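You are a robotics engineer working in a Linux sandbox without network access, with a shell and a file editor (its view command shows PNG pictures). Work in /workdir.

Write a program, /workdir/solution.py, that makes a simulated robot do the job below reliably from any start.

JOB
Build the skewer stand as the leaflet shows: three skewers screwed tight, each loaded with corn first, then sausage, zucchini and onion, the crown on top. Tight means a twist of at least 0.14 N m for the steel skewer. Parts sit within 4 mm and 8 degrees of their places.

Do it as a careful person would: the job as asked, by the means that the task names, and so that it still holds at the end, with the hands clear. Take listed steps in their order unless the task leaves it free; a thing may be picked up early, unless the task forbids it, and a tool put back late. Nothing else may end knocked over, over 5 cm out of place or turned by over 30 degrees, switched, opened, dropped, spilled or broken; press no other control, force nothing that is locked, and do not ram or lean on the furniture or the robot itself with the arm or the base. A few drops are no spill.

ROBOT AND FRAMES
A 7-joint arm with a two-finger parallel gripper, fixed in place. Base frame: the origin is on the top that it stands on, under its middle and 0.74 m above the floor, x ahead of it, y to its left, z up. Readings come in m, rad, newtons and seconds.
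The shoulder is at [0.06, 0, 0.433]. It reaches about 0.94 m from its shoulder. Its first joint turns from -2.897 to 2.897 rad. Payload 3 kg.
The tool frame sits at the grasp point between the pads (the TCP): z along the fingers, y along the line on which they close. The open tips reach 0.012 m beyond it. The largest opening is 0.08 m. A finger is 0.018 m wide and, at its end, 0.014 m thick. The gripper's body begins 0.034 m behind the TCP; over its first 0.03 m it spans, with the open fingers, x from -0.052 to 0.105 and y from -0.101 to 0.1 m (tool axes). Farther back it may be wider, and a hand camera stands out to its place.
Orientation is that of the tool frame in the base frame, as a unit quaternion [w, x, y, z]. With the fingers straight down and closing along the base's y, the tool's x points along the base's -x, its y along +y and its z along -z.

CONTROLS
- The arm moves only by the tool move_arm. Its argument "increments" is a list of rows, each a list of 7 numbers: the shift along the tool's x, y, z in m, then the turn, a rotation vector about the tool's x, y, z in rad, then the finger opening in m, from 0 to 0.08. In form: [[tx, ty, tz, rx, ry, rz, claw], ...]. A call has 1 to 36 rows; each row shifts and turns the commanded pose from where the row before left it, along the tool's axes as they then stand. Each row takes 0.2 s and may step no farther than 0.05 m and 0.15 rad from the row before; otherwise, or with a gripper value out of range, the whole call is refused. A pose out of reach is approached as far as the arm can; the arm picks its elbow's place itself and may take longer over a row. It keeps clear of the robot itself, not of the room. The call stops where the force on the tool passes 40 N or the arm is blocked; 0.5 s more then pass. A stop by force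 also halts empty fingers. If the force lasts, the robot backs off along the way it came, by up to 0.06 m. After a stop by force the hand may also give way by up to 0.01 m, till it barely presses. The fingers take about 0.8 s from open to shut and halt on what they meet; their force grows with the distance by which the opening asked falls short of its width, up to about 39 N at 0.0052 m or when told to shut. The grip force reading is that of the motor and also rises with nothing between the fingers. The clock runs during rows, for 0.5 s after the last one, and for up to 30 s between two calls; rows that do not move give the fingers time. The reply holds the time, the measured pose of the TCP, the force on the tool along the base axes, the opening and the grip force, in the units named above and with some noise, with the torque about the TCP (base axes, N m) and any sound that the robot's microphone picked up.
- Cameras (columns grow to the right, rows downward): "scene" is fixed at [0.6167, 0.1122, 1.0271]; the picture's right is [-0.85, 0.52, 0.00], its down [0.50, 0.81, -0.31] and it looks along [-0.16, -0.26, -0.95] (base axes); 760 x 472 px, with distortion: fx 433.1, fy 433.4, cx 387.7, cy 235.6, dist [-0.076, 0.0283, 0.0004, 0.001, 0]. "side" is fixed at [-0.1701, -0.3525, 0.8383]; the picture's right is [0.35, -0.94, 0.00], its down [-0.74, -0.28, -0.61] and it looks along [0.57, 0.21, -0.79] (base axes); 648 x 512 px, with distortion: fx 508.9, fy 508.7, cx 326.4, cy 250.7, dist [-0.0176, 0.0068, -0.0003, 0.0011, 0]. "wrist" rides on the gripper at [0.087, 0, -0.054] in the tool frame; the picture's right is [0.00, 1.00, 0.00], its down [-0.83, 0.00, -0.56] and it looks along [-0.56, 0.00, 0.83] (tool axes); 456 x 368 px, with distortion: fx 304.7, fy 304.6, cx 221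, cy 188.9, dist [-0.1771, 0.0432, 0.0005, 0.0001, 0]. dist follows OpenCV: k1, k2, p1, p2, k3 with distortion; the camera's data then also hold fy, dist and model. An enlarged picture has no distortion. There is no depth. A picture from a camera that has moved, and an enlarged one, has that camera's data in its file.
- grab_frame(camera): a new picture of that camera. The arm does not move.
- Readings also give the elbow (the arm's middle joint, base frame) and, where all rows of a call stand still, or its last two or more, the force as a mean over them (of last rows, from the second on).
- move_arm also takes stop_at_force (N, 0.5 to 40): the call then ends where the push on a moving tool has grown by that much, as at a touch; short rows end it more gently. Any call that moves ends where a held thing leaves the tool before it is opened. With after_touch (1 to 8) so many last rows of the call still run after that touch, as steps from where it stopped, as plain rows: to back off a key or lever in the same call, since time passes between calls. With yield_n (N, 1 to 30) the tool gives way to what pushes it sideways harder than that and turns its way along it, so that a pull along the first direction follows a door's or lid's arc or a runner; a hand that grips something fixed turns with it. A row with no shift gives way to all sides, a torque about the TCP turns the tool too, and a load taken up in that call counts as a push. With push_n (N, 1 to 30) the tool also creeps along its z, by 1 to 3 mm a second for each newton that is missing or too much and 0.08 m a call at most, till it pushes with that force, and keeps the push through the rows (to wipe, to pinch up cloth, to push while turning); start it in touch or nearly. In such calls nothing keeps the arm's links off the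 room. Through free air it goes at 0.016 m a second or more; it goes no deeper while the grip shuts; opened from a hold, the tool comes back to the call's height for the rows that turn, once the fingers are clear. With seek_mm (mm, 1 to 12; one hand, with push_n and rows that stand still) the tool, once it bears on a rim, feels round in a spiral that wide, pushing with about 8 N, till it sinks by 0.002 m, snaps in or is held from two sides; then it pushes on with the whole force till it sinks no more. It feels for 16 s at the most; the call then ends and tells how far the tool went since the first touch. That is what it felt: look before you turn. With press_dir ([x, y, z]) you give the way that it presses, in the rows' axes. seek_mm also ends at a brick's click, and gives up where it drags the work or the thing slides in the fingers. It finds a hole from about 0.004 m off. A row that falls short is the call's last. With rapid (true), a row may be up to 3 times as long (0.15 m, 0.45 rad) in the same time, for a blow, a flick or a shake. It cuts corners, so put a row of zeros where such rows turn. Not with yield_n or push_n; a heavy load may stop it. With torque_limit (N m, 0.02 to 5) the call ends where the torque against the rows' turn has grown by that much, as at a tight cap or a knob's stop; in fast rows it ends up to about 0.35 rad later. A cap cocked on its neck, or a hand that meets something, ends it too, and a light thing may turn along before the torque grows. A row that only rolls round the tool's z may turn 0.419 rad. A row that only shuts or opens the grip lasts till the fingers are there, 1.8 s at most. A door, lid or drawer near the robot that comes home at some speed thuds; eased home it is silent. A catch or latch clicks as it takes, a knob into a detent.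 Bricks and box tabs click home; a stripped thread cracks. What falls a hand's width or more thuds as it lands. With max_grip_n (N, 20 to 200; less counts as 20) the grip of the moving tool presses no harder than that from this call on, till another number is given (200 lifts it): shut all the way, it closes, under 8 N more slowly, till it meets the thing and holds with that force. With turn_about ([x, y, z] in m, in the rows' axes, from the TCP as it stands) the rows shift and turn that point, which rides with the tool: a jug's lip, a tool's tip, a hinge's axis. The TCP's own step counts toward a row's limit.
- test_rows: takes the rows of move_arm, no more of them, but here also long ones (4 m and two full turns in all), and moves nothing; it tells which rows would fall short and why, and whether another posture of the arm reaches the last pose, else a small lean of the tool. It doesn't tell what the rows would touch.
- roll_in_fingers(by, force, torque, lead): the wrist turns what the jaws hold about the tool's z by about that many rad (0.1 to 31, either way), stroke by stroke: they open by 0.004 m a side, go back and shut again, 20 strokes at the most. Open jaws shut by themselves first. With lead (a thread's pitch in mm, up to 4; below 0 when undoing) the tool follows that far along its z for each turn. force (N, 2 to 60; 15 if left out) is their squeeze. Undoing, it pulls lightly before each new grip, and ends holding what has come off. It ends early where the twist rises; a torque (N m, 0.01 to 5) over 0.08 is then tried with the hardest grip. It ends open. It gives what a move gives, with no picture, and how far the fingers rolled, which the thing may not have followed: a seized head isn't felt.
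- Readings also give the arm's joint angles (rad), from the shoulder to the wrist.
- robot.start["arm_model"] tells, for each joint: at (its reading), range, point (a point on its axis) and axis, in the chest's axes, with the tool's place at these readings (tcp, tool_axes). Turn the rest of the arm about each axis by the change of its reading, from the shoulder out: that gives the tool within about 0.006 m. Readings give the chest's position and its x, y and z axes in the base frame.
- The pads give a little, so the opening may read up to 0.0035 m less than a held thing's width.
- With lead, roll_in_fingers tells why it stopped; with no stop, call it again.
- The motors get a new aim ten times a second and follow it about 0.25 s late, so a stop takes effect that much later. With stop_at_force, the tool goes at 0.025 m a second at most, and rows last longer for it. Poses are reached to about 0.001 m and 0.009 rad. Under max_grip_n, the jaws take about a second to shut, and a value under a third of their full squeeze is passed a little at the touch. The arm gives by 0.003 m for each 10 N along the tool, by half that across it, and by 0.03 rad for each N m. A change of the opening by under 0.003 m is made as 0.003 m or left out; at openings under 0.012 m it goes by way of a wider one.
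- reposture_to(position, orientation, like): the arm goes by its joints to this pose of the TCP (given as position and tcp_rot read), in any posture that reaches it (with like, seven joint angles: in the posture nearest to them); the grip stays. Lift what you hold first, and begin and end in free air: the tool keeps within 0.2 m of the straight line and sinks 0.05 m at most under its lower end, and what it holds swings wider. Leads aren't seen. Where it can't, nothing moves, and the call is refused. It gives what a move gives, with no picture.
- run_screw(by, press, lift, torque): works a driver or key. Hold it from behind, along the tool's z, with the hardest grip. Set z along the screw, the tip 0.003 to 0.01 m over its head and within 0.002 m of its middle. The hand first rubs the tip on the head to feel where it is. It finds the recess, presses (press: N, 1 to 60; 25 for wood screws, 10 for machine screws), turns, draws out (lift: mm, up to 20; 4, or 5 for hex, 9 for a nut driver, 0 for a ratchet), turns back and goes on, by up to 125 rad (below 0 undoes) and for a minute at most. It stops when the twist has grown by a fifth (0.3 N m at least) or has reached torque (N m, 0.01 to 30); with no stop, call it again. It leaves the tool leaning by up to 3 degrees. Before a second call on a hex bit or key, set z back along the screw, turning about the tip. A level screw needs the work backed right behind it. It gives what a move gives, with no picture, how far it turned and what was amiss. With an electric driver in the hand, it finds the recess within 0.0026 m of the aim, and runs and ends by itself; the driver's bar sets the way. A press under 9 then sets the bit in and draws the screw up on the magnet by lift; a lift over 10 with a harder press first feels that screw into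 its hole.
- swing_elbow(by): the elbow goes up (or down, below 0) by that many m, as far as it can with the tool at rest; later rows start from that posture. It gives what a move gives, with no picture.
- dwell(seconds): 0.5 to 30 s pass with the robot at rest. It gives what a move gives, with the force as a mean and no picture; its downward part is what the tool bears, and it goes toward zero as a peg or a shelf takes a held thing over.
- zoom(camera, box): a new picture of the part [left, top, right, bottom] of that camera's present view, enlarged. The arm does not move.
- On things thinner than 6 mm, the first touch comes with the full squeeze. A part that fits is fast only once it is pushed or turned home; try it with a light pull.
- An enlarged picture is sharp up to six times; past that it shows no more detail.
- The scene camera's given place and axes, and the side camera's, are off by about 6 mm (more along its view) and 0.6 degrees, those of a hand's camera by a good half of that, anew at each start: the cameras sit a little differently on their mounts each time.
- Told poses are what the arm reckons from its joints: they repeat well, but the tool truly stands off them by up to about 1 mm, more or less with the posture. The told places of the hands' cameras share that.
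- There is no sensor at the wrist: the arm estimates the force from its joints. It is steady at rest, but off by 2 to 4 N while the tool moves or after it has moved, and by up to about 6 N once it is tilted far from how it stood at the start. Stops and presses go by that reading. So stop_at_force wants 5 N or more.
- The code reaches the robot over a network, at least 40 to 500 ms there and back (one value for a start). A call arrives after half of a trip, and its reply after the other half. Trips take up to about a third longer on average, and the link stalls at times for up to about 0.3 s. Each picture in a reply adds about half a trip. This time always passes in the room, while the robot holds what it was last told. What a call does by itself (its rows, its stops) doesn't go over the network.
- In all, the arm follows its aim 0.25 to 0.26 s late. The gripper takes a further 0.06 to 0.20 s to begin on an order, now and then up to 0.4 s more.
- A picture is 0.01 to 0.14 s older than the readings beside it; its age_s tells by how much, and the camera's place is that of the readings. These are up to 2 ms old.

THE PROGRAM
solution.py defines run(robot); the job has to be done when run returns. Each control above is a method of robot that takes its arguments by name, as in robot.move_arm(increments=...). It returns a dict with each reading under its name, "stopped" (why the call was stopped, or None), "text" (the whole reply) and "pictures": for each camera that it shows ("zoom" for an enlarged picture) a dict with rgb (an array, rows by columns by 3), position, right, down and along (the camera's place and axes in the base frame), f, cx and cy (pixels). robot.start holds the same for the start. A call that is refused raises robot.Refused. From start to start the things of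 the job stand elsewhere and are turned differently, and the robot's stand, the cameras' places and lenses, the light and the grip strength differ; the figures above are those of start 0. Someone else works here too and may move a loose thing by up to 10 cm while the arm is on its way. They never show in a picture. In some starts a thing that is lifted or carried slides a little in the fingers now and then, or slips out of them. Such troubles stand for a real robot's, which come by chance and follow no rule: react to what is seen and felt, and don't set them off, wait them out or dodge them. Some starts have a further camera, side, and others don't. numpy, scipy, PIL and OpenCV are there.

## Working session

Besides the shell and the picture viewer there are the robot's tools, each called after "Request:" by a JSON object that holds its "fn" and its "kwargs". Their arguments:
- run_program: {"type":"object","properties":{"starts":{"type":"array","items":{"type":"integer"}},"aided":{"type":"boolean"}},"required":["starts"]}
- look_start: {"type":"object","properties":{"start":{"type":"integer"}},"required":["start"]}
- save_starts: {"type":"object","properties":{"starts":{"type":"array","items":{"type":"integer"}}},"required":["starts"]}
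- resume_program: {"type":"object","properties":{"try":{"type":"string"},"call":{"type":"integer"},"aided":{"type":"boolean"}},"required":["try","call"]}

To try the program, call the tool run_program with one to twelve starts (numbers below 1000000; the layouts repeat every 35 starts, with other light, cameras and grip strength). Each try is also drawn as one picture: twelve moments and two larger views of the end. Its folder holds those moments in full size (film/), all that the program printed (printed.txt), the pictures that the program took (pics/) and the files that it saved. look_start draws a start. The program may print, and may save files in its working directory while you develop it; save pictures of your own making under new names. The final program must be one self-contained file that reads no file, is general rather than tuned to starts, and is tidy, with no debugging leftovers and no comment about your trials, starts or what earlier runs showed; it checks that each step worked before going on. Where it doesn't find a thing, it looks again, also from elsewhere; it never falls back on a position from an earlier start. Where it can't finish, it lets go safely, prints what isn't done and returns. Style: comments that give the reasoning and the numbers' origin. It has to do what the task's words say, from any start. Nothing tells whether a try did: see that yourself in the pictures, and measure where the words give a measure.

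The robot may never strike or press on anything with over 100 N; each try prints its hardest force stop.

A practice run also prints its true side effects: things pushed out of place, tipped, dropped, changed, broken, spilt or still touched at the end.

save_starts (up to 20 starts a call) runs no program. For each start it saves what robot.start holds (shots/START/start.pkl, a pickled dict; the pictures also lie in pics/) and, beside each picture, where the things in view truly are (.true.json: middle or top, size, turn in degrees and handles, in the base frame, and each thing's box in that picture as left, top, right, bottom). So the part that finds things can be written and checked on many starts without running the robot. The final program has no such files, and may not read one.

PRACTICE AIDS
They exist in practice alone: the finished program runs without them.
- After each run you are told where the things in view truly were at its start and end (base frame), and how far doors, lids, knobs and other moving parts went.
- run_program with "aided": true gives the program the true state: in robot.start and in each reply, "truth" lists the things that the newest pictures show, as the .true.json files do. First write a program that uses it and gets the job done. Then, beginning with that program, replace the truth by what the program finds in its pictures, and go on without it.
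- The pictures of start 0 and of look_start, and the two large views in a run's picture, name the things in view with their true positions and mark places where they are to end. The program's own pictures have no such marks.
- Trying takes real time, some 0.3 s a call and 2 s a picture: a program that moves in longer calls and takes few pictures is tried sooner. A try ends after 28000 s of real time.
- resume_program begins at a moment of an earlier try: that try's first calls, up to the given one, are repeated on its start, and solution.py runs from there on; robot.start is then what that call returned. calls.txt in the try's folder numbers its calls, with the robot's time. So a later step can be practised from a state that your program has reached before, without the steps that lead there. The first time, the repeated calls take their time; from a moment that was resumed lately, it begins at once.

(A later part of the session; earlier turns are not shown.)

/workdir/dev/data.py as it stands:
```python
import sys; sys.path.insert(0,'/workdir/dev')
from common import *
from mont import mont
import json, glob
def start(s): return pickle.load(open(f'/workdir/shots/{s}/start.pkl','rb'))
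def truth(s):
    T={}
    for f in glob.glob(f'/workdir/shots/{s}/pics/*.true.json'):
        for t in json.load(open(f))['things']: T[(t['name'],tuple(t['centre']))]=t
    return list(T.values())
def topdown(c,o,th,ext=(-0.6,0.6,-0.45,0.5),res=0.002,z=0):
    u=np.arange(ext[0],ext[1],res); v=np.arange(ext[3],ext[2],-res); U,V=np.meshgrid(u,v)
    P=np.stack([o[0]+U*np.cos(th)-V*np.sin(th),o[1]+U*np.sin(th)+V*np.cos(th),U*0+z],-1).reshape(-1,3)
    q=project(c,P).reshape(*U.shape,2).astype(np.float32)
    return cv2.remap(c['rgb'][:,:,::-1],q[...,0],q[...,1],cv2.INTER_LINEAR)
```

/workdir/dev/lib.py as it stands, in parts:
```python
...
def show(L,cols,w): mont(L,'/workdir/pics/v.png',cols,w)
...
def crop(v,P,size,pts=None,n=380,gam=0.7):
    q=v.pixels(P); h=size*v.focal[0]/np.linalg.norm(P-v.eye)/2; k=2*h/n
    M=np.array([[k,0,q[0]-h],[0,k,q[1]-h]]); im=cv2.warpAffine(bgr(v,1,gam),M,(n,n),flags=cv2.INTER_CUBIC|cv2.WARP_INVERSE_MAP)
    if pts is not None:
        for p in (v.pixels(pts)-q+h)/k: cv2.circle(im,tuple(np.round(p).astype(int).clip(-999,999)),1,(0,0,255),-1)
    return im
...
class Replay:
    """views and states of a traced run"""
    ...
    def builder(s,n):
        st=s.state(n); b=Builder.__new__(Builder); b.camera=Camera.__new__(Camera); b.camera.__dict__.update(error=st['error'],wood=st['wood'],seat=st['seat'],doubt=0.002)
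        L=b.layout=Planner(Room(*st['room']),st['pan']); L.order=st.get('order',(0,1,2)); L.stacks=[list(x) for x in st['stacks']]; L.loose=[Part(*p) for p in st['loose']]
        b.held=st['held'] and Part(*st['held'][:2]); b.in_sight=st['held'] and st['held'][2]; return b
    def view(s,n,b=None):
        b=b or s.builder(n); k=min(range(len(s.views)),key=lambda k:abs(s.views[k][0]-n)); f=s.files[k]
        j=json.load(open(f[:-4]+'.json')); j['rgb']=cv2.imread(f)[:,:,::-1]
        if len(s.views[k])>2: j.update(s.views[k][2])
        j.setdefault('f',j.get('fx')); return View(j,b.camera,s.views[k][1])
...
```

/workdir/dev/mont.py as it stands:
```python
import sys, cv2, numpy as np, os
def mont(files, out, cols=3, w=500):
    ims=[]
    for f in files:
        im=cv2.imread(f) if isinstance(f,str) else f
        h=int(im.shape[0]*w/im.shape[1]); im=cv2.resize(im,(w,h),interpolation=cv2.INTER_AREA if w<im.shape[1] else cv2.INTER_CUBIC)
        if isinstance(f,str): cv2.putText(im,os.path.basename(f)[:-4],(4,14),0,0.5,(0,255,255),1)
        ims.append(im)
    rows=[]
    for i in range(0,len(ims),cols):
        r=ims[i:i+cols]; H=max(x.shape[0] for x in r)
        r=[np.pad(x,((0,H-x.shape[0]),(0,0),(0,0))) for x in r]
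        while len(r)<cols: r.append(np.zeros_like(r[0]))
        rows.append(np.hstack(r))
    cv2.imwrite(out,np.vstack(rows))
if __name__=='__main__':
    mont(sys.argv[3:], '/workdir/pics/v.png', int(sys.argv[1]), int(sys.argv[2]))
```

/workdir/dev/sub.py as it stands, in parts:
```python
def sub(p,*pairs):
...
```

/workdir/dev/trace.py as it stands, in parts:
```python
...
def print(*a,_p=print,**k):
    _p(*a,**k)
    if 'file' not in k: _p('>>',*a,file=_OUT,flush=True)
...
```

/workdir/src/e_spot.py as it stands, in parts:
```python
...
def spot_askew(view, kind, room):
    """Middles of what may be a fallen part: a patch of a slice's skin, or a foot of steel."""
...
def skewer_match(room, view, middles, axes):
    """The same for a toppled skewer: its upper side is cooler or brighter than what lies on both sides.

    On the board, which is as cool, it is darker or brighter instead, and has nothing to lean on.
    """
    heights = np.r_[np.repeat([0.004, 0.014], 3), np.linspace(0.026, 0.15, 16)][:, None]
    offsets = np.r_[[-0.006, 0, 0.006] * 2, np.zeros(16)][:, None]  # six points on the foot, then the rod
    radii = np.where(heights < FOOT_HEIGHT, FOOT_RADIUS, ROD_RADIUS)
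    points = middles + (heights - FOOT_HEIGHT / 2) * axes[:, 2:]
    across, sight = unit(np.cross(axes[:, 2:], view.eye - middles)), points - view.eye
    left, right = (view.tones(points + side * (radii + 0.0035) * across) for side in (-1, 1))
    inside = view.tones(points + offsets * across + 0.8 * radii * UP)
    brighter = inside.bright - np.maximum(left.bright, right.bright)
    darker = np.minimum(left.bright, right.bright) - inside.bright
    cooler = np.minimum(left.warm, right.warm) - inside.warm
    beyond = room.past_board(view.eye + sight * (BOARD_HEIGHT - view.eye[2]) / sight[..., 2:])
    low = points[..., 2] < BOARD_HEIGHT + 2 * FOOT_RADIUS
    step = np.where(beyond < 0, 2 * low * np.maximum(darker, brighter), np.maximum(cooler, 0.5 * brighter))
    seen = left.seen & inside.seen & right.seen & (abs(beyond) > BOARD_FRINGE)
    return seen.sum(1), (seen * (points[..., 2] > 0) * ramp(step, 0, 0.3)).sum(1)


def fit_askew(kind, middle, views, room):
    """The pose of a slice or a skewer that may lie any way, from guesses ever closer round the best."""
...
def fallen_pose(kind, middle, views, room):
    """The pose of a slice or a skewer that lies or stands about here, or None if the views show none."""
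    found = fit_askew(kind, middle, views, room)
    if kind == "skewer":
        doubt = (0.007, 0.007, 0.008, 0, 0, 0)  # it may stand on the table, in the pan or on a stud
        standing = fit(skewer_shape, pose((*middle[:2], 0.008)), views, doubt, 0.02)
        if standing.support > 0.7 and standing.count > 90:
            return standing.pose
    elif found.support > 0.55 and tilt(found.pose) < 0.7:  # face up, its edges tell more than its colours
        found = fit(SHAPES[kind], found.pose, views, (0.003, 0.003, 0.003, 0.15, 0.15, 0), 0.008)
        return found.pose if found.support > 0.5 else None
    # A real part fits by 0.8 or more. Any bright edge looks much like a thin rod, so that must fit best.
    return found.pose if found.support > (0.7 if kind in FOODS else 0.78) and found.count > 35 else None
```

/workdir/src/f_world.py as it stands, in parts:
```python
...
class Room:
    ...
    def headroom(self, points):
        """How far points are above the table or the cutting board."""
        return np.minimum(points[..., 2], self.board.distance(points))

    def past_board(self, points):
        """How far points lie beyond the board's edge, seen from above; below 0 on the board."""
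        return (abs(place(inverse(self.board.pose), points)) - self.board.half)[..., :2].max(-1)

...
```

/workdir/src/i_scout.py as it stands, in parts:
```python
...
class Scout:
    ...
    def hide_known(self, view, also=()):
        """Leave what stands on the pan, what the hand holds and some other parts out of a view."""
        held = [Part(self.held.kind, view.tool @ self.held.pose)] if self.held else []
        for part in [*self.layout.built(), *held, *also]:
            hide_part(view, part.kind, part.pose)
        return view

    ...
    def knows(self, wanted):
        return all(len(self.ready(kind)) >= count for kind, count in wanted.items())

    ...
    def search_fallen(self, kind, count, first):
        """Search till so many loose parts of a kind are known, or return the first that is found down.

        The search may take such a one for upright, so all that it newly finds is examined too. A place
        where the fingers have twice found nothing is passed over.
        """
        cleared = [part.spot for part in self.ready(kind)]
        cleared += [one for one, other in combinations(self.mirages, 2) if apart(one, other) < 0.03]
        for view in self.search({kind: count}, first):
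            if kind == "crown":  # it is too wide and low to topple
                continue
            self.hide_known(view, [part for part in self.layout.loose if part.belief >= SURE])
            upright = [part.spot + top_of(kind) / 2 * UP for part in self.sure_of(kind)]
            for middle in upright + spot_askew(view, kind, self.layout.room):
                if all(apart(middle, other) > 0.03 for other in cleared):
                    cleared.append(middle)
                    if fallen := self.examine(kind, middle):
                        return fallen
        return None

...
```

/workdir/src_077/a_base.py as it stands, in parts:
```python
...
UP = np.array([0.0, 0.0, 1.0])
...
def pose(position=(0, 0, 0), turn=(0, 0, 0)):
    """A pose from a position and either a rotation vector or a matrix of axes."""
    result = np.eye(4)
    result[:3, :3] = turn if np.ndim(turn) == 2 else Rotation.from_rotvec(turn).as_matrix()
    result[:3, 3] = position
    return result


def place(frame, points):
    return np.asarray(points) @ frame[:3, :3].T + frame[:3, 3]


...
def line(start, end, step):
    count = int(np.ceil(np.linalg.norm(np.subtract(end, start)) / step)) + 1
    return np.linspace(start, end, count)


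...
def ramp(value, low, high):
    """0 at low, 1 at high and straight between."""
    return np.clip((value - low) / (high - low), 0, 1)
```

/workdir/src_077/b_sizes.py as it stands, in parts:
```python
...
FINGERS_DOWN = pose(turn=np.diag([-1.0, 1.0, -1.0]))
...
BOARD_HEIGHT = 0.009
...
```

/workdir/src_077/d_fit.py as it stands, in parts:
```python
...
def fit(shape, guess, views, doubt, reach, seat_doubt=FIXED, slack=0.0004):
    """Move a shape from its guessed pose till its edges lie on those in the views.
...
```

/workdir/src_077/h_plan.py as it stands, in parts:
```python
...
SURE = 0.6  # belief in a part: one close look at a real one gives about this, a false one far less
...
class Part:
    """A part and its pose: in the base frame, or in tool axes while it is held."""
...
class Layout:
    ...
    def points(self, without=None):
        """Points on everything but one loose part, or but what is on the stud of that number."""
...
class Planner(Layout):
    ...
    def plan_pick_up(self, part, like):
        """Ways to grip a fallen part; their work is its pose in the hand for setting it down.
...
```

View /workdir/pics/v.png

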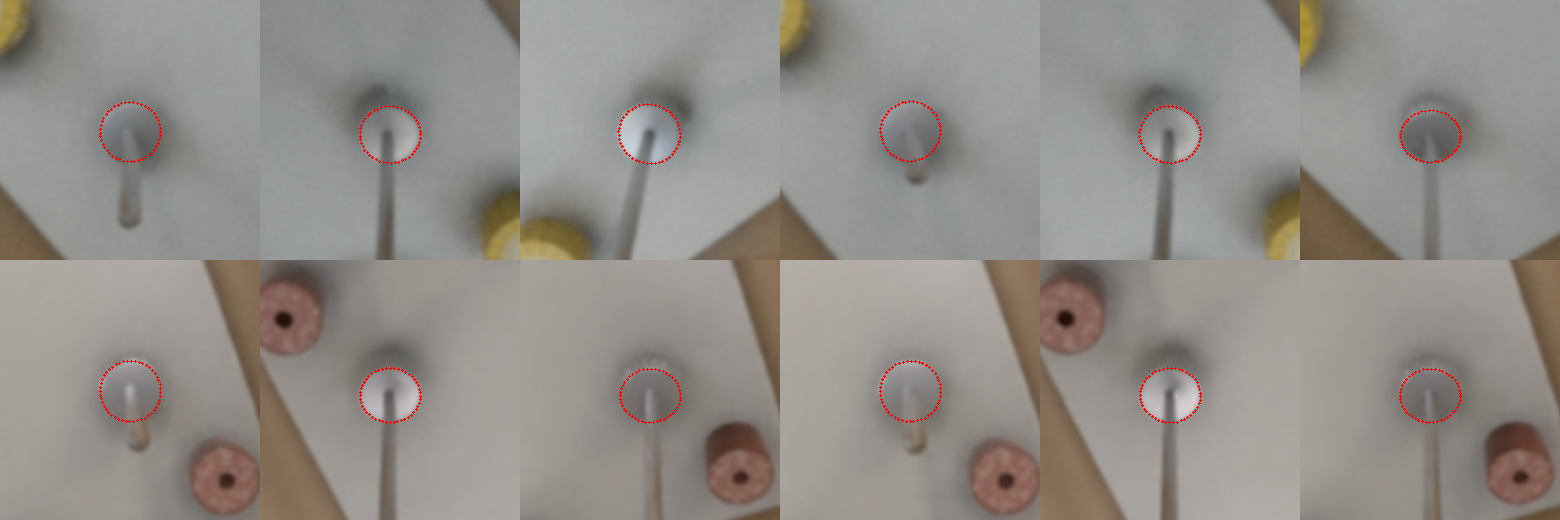

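```bash
cd /workdir/dev && cat > t161.py <<'EOF'
from lib import *
import re
from multiprocessing import Pool
def job(s):
    run=f'078_start{s}'; R=Replay(run); out=[]
    for l in open(R.dir+'/trace.txt'):
        m=re.match(r'(\d+)/\d+\s+examine skewer \[([^\]]*)\] (.*)',l)
        if not m: continue
        n=int(m[1]); mid=np.array(m[2].split(),float); b=R.builder(n); pb=b.layout.room.past_board(mid)
        if pb>0.01: continue
        ks=[v[0] for v in R.views if v[0]<=n][-3:]; V=[b.hide_known(R.view(k,b),[p for p in b.layout.loose if p.belief>=SURE]) for k in ks]
        f=fit(skewer_shape,pose((*mid[:2],0.008)),V,(0.007,0.007,0.008,0,0,0),0.02)
        out.append((f.support,f.count,s,n,pb,f.pose[:3,3].round(3),m[3][:60]))
    return out
with Pool(2) as p: O=sum(p.map(job,range(193,201)),[])
print(len(O))
for o in sorted(O,key=lambda o:-o[0])[:48]: print('%.2f %d %d %d pb %.3f'%o[:5],*o[5:])
EOF
time python3 t161.py; cd ..; for s in 196 198; do echo == $s; grep -v "sink off\|held o\|elbow\|twist\| None" runs/078_start$s/trace.txt | cut -c1-170 | head -50; done
```

```text
276
0.86 144 194 200 pb -0.100 [0.613 0.253 0.01 ] (array([0.613, 0.253, 0.01 ]), 'tilt 0', 'true-est [-166.3 -
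0.86 144 196 104 pb -0.047 [ 0.508 -0.235  0.009] (array([ 0.508, -0.235,  0.009]), 'tilt 0', 'true-est [ 0.2 
0.85 144 194 324 pb -0.035 [0.56  0.199 0.011] (array([0.56 , 0.199, 0.011]), 'tilt 0', 'true-est [-0.2 -0.
0.82 144 193 309 pb -0.061 [ 0.464 -0.347  0.009] (array([ 0.464, -0.347,  0.009]), 'tilt 0', 'true-est [125.1
0.79 144 197 80 pb -0.082 [0.632 0.188 0.009] (array([0.632, 0.188, 0.009]), 'tilt 0', 'true-est [ 0.   0.
0.78 144 199 85 pb -0.083 [ 0.509 -0.301  0.009] (array([ 0.509, -0.301,  0.01 ]), 'tilt 0', 'true-est [-0.3 
0.78 144 200 251 pb -0.049 [0.37  0.499 0.007] (array([0.37 , 0.499, 0.007]), 'tilt 0', 'true-est [-0.4  0.
0.76 144 193 965 pb -0.100 [ 0.525 -0.316  0.009] (array([ 0.525, -0.316,  0.009]), 'tilt 0', 'true-est [ 0.4 
0.74 133 198 788 pb -0.086 [ 0.533 -0.304  0.011] (array([ 0.533, -0.304,  0.011]), 'tilt 0', 'true-est [-267.
0.73 144 193 686 pb -0.028 [ 0.589 -0.289  0.01 ] (array([ 0.589, -0.289,  0.01 ]), 'tilt 0', 'true-est [-0.3 
0.73 144 199 288 pb -0.045 [ 0.575 -0.251  0.01 ] (array([ 0.575, -0.251,  0.01 ]), 'tilt 0', 'true-est [-294.
0.72 144 200 353 pb -0.066 [0.352 0.597 0.011] (array([0.352, 0.597, 0.011]), 'tilt 0', 'true-est [ -21.6 -
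0.70 144 193 775 pb -0.080 [ 0.525 -0.316  0.009] None
0.69 39 200 380 pb -0.062 [ 0.299  0.5   -0.001] None
0.68 134 198 546 pb -0.084 [ 0.534 -0.305  0.011] None
0.64 144 195 545 pb -0.067 [ 0.513 -0.362  0.009] None
0.63 144 195 1159 pb -0.071 [ 0.512 -0.362  0.009] None
0.63 135 198 679 pb -0.084 [ 0.533 -0.304  0.01 ] None
0.62 144 197 393 pb -0.055 [0.572 0.228 0.01 ] None
0.61 44 196 264 pb -0.055 [ 0.494 -0.369 -0.005] None
0.61 144 197 479 pb -0.066 [0.572 0.228 0.009] None
0.61 144 197 653 pb -0.049 [0.572 0.228 0.008] None
0.60 144 195 159 pb -0.072 [ 0.512 -0.362  0.009] None
0.60 131 198 296 pb -0.087 [ 0.533 -0.305  0.011] None
0.59 133 198 422 pb -0.084 [ 0.534 -0.305  0.011] None
0.58 144 195 82 pb -0.056 [ 0.512 -0.363  0.008] None
0.58 144 195 326 pb -0.066 [ 0.512 -0.362  0.009] None
0.58 144 197 260 pb -0.056 [0.573 0.228 0.01 ] None
0.58 144 196 299 pb -0.076 [ 0.598 -0.272  0.018] (array([ 0.599, -0.267,  0.004]), 'tilt 89', 'true-est [-207
0.57 21 196 139 pb -0.043 [ 0.476 -0.247  0.007] None
0.57 144 195 1001 pb -0.073 [ 0.512 -0.362  0.01 ] None
0.56 52 200 284 pb -0.058 [0.298 0.5   0.   ] None
0.54 144 195 723 pb -0.069 [ 0.513 -0.362  0.009] None
0.54 144 195 857 pb -0.070 [ 0.513 -0.362  0.009] None
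0.51 37 198 246 pb -0.059 [ 0.558 -0.315  0.011] None
0.50 144 193 125 pb -0.012 [ 0.599 -0.295 -0.007] None
0.50 144 193 591 pb -0.033 [ 0.44  -0.236  0.02 ] None
0.49 144 196 432 pb -0.075 [ 0.599 -0.272  0.019] (array([ 0.599, -0.265,  0.004]), 'tilt 89', 'true-est [-208
0.47 19 198 462 pb -0.062 [ 0.457 -0.238  0.008] None
0.47 103 196 340 pb -0.030 [ 0.461 -0.291 -0.009] None
0.45 88 193 416 pb -0.009 [ 0.41  -0.467 -0.01 ] None
0.44 89 193 585 pb -0.013 [ 0.409 -0.467 -0.009] None
0.43 144 195 915 pb -0.053 [ 0.519 -0.365 -0.006] None
0.43 94 193 172 pb -0.014 [ 0.41  -0.467 -0.009] None
0.41 144 196 194 pb -0.076 [ 0.598 -0.273  0.021] (array([ 0.6  , -0.268,  0.004]), 'tilt 88', 'true-est [ 75.
0.41 37 198 360 pb -0.073 [ 0.459 -0.231  0.01 ] None
0.40 144 196 367 pb -0.076 [ 0.598 -0.273  0.02 ] (array([ 0.601, -0.267,  0.008]), 'tilt 92', 'true-est [-208
0.39 140 196 405 pb -0.015 [ 0.648 -0.466 -0.007] None
== 196
63/125   reposture from [-1.62 -0.37 -0.26  2.65 -0.13  0.85 -0.91]
83/163 surveyed; seat [0.8 1.1 2.6] pan [ 0.3161 -0.3333] true-est [-0.3 -0.4  0. ] tilt 0 {'skewer': [1.0, 1.0, 1.0], 'corn': [1.0, 1.0, 1.0], 'sausage': [1.0, 1.0, 1.0]
83/163 SCREW_ON 0
88/173   locate 2 skewer True [ 0.251 -0.46   0.   ] tilt 0 true-est [-0.  -0.6  0. ] tilt 0
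94/184   !  heard: thud z 0.2993 F [1.1, -0.4, 0.1]
>> Try 1 to screw on skewer 1 failed: dropped on purpose
104/205   examine skewer [ 0.506 -0.237  0.014] (array([ 0.508, -0.235,  0.009]), 'tilt 0', 'true-est [ 0.2  0.1 -0.4] tilt 0')
>> fallen skewer past board -0.045 true-est [ 0.2  0.1 -0.4] tilt 0
107/222   pick up gap 30 lean 0.30 later 0.30
110/226 SET_DOWN
115/242   ! stopped in row 22: touch z 0.1322 F [0.4, 1.0, -1.1]
147/323   follow_pan [ 0.1 -0. ] -0.02 deg true-est [-0.4 -0.4  0. ] tilt 0
147/323 SCREW_ON 0
152/330   locate 2 skewer True [ 0.186 -0.42   0.   ] tilt 0 true-est [-0.3 -0.8  0. ] tilt 0
166/356   ! stopped in row 13: touch z 0.1532 F [-0.1, -1.1, -4.8]
172/397   skewer [(0.092, 9.0, 0)]
172/397 SCREW_ON 1
178/406   locate 2 skewer True [ 0.118 -0.444  0.   ] tilt 0 true-est [159.7 129.1  14. ] tilt 0
184/418   !  heard: thud z 0.3011 F [0.2, 1.5, -0.8]
>> Try 1 to screw on skewer 2 failed: dropped on purpose
194/443   examine skewer [ 0.587 -0.27   0.014] (array([ 0.6  , -0.268,  0.004]), 'tilt 88', 'true-est [ 75.5 198.7  71.6] tilt 0')
>> fallen skewer past board -0.072 true-est [ 75.5 198.7  71.6] tilt 0
>> Try 2 to screw on skewer 2 failed: there is no way to grip the fallen skewer
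203/459   follow_pan [-0.   0.5] -0.27 deg true-est [-0.1 -0.8  0. ] tilt 0
203/459 SCREW_ON 1
208/466   locate 2 skewer True [ 0.6  -0.09  0.  ] tilt 0 true-est [0.4 0.  0. ] tilt 0
220/488   ! stopped in row 12: touch z 0.1531 F [2.5, -3.3, -4.0]
226/529   skewer [(0.092, 156.0, 0)]
226/529 SCREW_ON 2
299/733   examine skewer [ 0.587 -0.267  0.014] (array([ 0.599, -0.267,  0.004]), 'tilt 89', 'true-est [-207.2  -87.3   87.3] tilt 0')
>> fallen skewer past board -0.072 true-est [-207.2  -87.3   87.3] tilt 0
>> Try 1 to screw on skewer 3 failed: there is no way to grip the fallen skewer
308/749   follow_pan [-1.3 -0.6] -1.08 deg true-est [-0.  -0.2  0. ] tilt 0
308/749 SCREW_ON 2
318/778   examine skewer [ 0.46  -0.313  0.014] (array([ 0.458, -0.311, -0.   ]), 'tilt 85', 'true-est [-215.1  -87.7   85.8] tilt 0')
>> fallen skewer past board -0.022 true-est [-215.1  -87.7   85.8] tilt 0
>> Try 2 to screw on skewer 3 failed: there is no way to grip the fallen skewer
327/793   follow_pan [0.1 0.1] 0.01 deg true-est [-0.1 -0.3  0. ] tilt 0
327/793 SCREW_ON 2
367/912   examine skewer [ 0.587 -0.269  0.014] (array([ 0.601, -0.267,  0.008]), 'tilt 92', 'true-est [-208.6  -87.9   87.2] tilt 0')
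>> fallen skewer past board -0.071 true-est [-208.6  -87.9   87.2] tilt 0
>> Try 3 to screw on skewer 3 failed: there is no way to grip the fallen skewer
376/928   follow_pan [ 0.  -0.1] 0.03 deg true-est [-0.1 -0.2  0. ] tilt 0
376/928 SCREW_ON 2
432/1083   examine skewer [ 0.588 -0.267  0.014] (array([ 0.599, -0.265,  0.004]), 'tilt 89', 'true-est [-208.   -87.8   87. ] tilt 0')
>> fallen skewer past board -0.072 true-est [-208.   -87.8   87. ] tilt 0
>> Try 4 to screw on skewer 3 failed: there is no way to grip the fallen skewer
>> FAILED screw on skewer 3
432/1083 END real 761 cpu 79
== 198
61/115 surveyed; seat [-3.5  1.2  0.4] pan [ 0.2696 -0.3426] true-est [-0.4 -0.1  0. ] tilt 0 {'skewer': [1.0, 1.0, 0.9], 'corn': [1.0, 1.0, 1.0], 'sausage': [1.0, 1.0, 1
>> draw [0.   0.03 0.  ] 0.03
94/189   follow_pan [ 0.3 -5.8] -0.53 deg true-est [0.2 0.7 0. ] tilt 0
94/189 SCREW_ON 0
99/201   locate 2 skewer True [ 0.118 -0.378  0.   ] tilt 0 true-est [-0.2  1.3  0. ] tilt 0
105/213   !  heard: thud z 0.3018 F [-2.6, -1.4, -1.8]
>> Try 1 to screw on skewer 1 failed: dropped on purpose
114/234   examine skewer [ 0.569 -0.215  0.014] (array([ 0.567, -0.216,  0.021]), 'tilt 98', 'true-est [-12.1   0.1   3.6] tilt 98')
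>> fallen skewer past board -0.037 true-est [-12.1   0.1   3.6] tilt 98
118/256   pick up gap 13 lean 0.21 later 0.21
119/258   ! stopped in row 9: touch z 0.0208 F [-3.1, 0.1, 2.4]
123/264 SET_DOWN
138/307   examine skewer [0.533 0.037 0.014] (array([0.527, 0.042, 0.016]), 'tilt 96', 'true-est [-0.6  1.   0. ] tilt 95')
>> fallen skewer past board 0.176 true-est [-0.6  1.   0. ] tilt 95
142/328   pick up gap 14 lean 0.47 later 1.20
143/330   ! stopped in row 6: touch z 0.0151 F [-1.7, -0.2, 1.1]
147/336 SET_DOWN
152/355   ! stopped in row 23: touch z 0.0508 F [-1.2, -1.2, 0.6]
177/410   follow_pan [ 0.1 -0.1] -0.03 deg true-est [0.1 0.7 0. ] tilt 0
177/410 SCREW_ON 0
182/419   locate 2 skewer True [ 0.064 -0.369  0.   ] tilt 0 true-est [-0.   0.9  0. ] tilt 0
191/436   ! stopped in row 17: touch z 0.1526 F [0.6, 1.3, -0.3]
202/523   skewer [(0.092, -120.0, 0)]
202/523 SCREW_ON 1
208/537   locate 2 skewer True [-0.013 -0.242  0.   ] tilt 0 true-est [247.2 -52.4  14. ] tilt 0
214/550   !  heard: thud z 0.2982 F [-2.2, -0.6, 2.1]
>> Try 1 to screw on skewer 2 failed: dropped on purpose
383/1029   follow_pan [-0.6  1. ] 0.55 deg true-est [-0.1  0.8  0. ] tilt 0
383/1029 SCREW_ON 1
388/1037   locate 2 skewer True [ 0.572 -0.006  0.   ] tilt 0 true-est [-0.3  0.1  0. ] tilt 0
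397/1056   ! stopped in row 14: touch z 0.1527 F [-2.0, 1.9, 0.3]
403/1098   skewer [(0.092, 24.0, 0)]
403/1098 SCREW_ON 2
>> Try 1 to screw on skewer 3 failed: no skewer is to be seen
521/1437   follow_pan [ 0.  -0.3] -0.04 deg true-est [0.1 0.1 0. ] tilt 0
521/1437 SCREW_ON 2
>> Try 2 to screw on skewer 3 failed: the skewer is not where it was
669/1851   follow_pan [0.1 0.1] -0.02 deg true-est [-0.  -0.1  0. ] tilt 0
669/1851 SCREW_ON 2
>> Try 3 to screw on skewer 3 failed: no skewer is to be seen
778/2166   follow_pan [-0.3 -0.1] -0.03 deg true-est [0.2 0.  0. ] tilt 0
778/2166 SCREW_ON 2
788/2196   examine skewer [ 0.527 -0.298  0.014] (array([ 0.533, -0.304,  0.011]), 'tilt 0', 'true-est [-267.4  -54.6    2.8] tilt 0')
>> fallen skewer past board -0.080 true-est [-267.4  -54.6    2.8] tilt 0
791/2211   pick up gap 30 lean 0.15 later 0.15
794/2215 SET_DOWN
798/2228   ! stopped in row 19: touch z 0.1341 F [-1.0, -0.9, -0.3]
819/2282   locate 2 skewer True [ 0.569 -0.     0.   ] tilt 0 true-est [-334.9 -293.6   14. ] tilt 0
825/2292   !  heard: thud z 0.3 F [-1.5, 0.3, 2.5]
>> Try 4 to screw on skewer 3 failed: dropped on purpose
real	0m20.089s
user	0m39.330s
sys	0m0.325s
```

```bash
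cd /workdir && cat > /tmp/ed6.py <<'EOF'
import sys; sys.path.insert(0,'dev')
from sub import sub
sub('src/e_spot.py',
'''        doubt = (0.007, 0.007, 0.008, 0, 0, 0)  # it may stand on the table, in the pan or on a stud
        standing = fit(skewer_shape, pose((*middle[:2], 0.008)), views, doubt, 0.02)
        if standing.support > 0.7 and standing.count > 90:
''','''        # It may stand on the table, in the pan or on a stud; or on the board, where its edge shows less.
        rise, least = (0, 0.48) if room.past_board(middle) < 0 else (0.008, 0.7)
        standing = fit(skewer_shape, pose((*middle[:2], BOARD_HEIGHT)), views, (0.007, 0.007, rise, 0, 0, 0), 0.02)
        if standing.support > least and standing.count > 90:
''',
'''(seen * (points[..., 2] > 0) * ramp(step, 0, 0.3))''','''(seen * (room.headroom(points) > 0) * ramp(step, 0, 0.3))''')
sub('src/i_scout.py',
'''            for middle in upright + spot_askew(view, kind, self.layout.room):
''','''            askew = [] if self.knows({kind: count}) else spot_askew(view, kind, self.layout.room)
            for middle in upright + askew:
''')
EOF
python3 /tmp/ed6.py; cd dev; sed -i 's/pose((\*mid\[:2\],0.008)),V,(0.007,0.007,0.008,0,0,0)/pose((*mid[:2],0.009)),V,(0.007,0.007,0,0,0,0)/' t161.py; python3 t161.py | awk '$2>90' | sed -n 12,40p | cut -c1-90
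cat > t162.py <<'EOF'
from lib import *
ims=[]
R=Replay('078_start196')
for n,m in ((194,[0.587,-0.27]),(299,[0.587,-0.267]),(318,[0.46,-0.313]),(367,[0.587,-0.269])):
    ks=[v[0] for v in R.views if v[0]<=n][-3:]; b=R.builder(n); V=[b.hide_known(R.view(k,b),[p for p in b.layout.loose if p.belief>=SURE]) for k in ks]
    f=fit_askew('skewer',np.array([*m,0.014]),V,b.layout.room)
    P=b.layout.plan_pick_up(Part('skewer',f.pose),pose((0.4,0,0.3))@FINGERS_DOWN)
    print(n,'%.2f %d'%(f.support,f.count),f.pose[:3,3].round(4),f.pose[:3,2].round(2),len(P),P and P[0].gap)
    ims+=[crop(v,np.array([0.53,-0.27,0.02]),0.3,place(f.pose,line((0,0,0),0.156*UP,0.004)),n=390) for v in V]
show(ims,4,390)
EOF
python3 t162.py
```

```text
0.74 144 199 288 pb -0.045 [ 0.575 -0.251  0.009] (array([ 0.575, -0.251,  0.01 ]), 'tilt 
0.72 144 200 353 pb -0.066 [0.352 0.596 0.009] (array([0.352, 0.597, 0.011]), 'tilt 0', 't
0.67 144 195 351 pb -0.053 [ 0.513 -0.362  0.009] None
0.67 144 193 686 pb -0.028 [ 0.589 -0.288  0.009] (array([ 0.589, -0.289,  0.01 ]), 'tilt 
0.64 144 193 775 pb -0.080 [ 0.525 -0.316  0.009] None
0.64 135 198 788 pb -0.086 [ 0.533 -0.304  0.009] (array([ 0.533, -0.304,  0.011]), 'tilt 
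0.63 144 193 125 pb -0.012 [ 0.589 -0.289  0.009] None
0.63 144 195 159 pb -0.072 [ 0.512 -0.362  0.009] None
0.62 144 195 326 pb -0.066 [ 0.512 -0.362  0.009] None
0.62 144 195 545 pb -0.067 [ 0.513 -0.362  0.009] None
0.62 144 197 393 pb -0.055 [0.572 0.228 0.009] None
0.61 135 198 546 pb -0.084 [ 0.533 -0.304  0.009] None
0.60 144 195 1159 pb -0.071 [ 0.512 -0.362  0.009] None
0.60 144 195 82 pb -0.056 [ 0.512 -0.362  0.009] None
0.60 144 195 1001 pb -0.073 [ 0.512 -0.362  0.009] None
0.59 144 197 479 pb -0.066 [0.572 0.228 0.009] None
0.59 135 198 679 pb -0.084 [ 0.533 -0.304  0.009] None
0.58 144 195 723 pb -0.069 [ 0.513 -0.362  0.009] None
0.57 144 197 260 pb -0.056 [0.572 0.228 0.009] None
0.56 144 197 653 pb -0.049 [0.572 0.228 0.009] None
0.56 144 195 857 pb -0.070 [ 0.513 -0.362  0.009] None
0.55 135 198 422 pb -0.084 [ 0.533 -0.304  0.009] None
0.51 131 198 296 pb -0.087 [ 0.533 -0.304  0.009] None
0.44 144 193 591 pb -0.033 [ 0.432 -0.234  0.009] None
0.44 144 196 299 pb -0.076 [ 0.6   -0.272  0.009] (array([ 0.599, -0.267,  0.004]), 'tilt 
0.41 144 196 432 pb -0.075 [ 0.6   -0.272  0.009] (array([ 0.599, -0.265,  0.004]), 'tilt 
0.40 144 196 367 pb -0.076 [ 0.6   -0.271  0.009] (array([ 0.601, -0.267,  0.008]), 'tilt 
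194 0.87 51 [ 0.6019 -0.2656  0.0105] [-0.96 -0.29  0.01] 4 0.0024963121838626257
299 0.88 49 [ 0.6014 -0.269   0.0124] [-0.96 -0.27 -0.01] 0 []
318 0.75 49 [ 0.4583 -0.3152  0.0138] [ 0.95  0.32 -0.01] 26 0.002607736534154158
367 0.87 49 [ 0.603  -0.2685  0.013 ] [-0.96 -0.27  0.01] 25 0.003290740875583458
```

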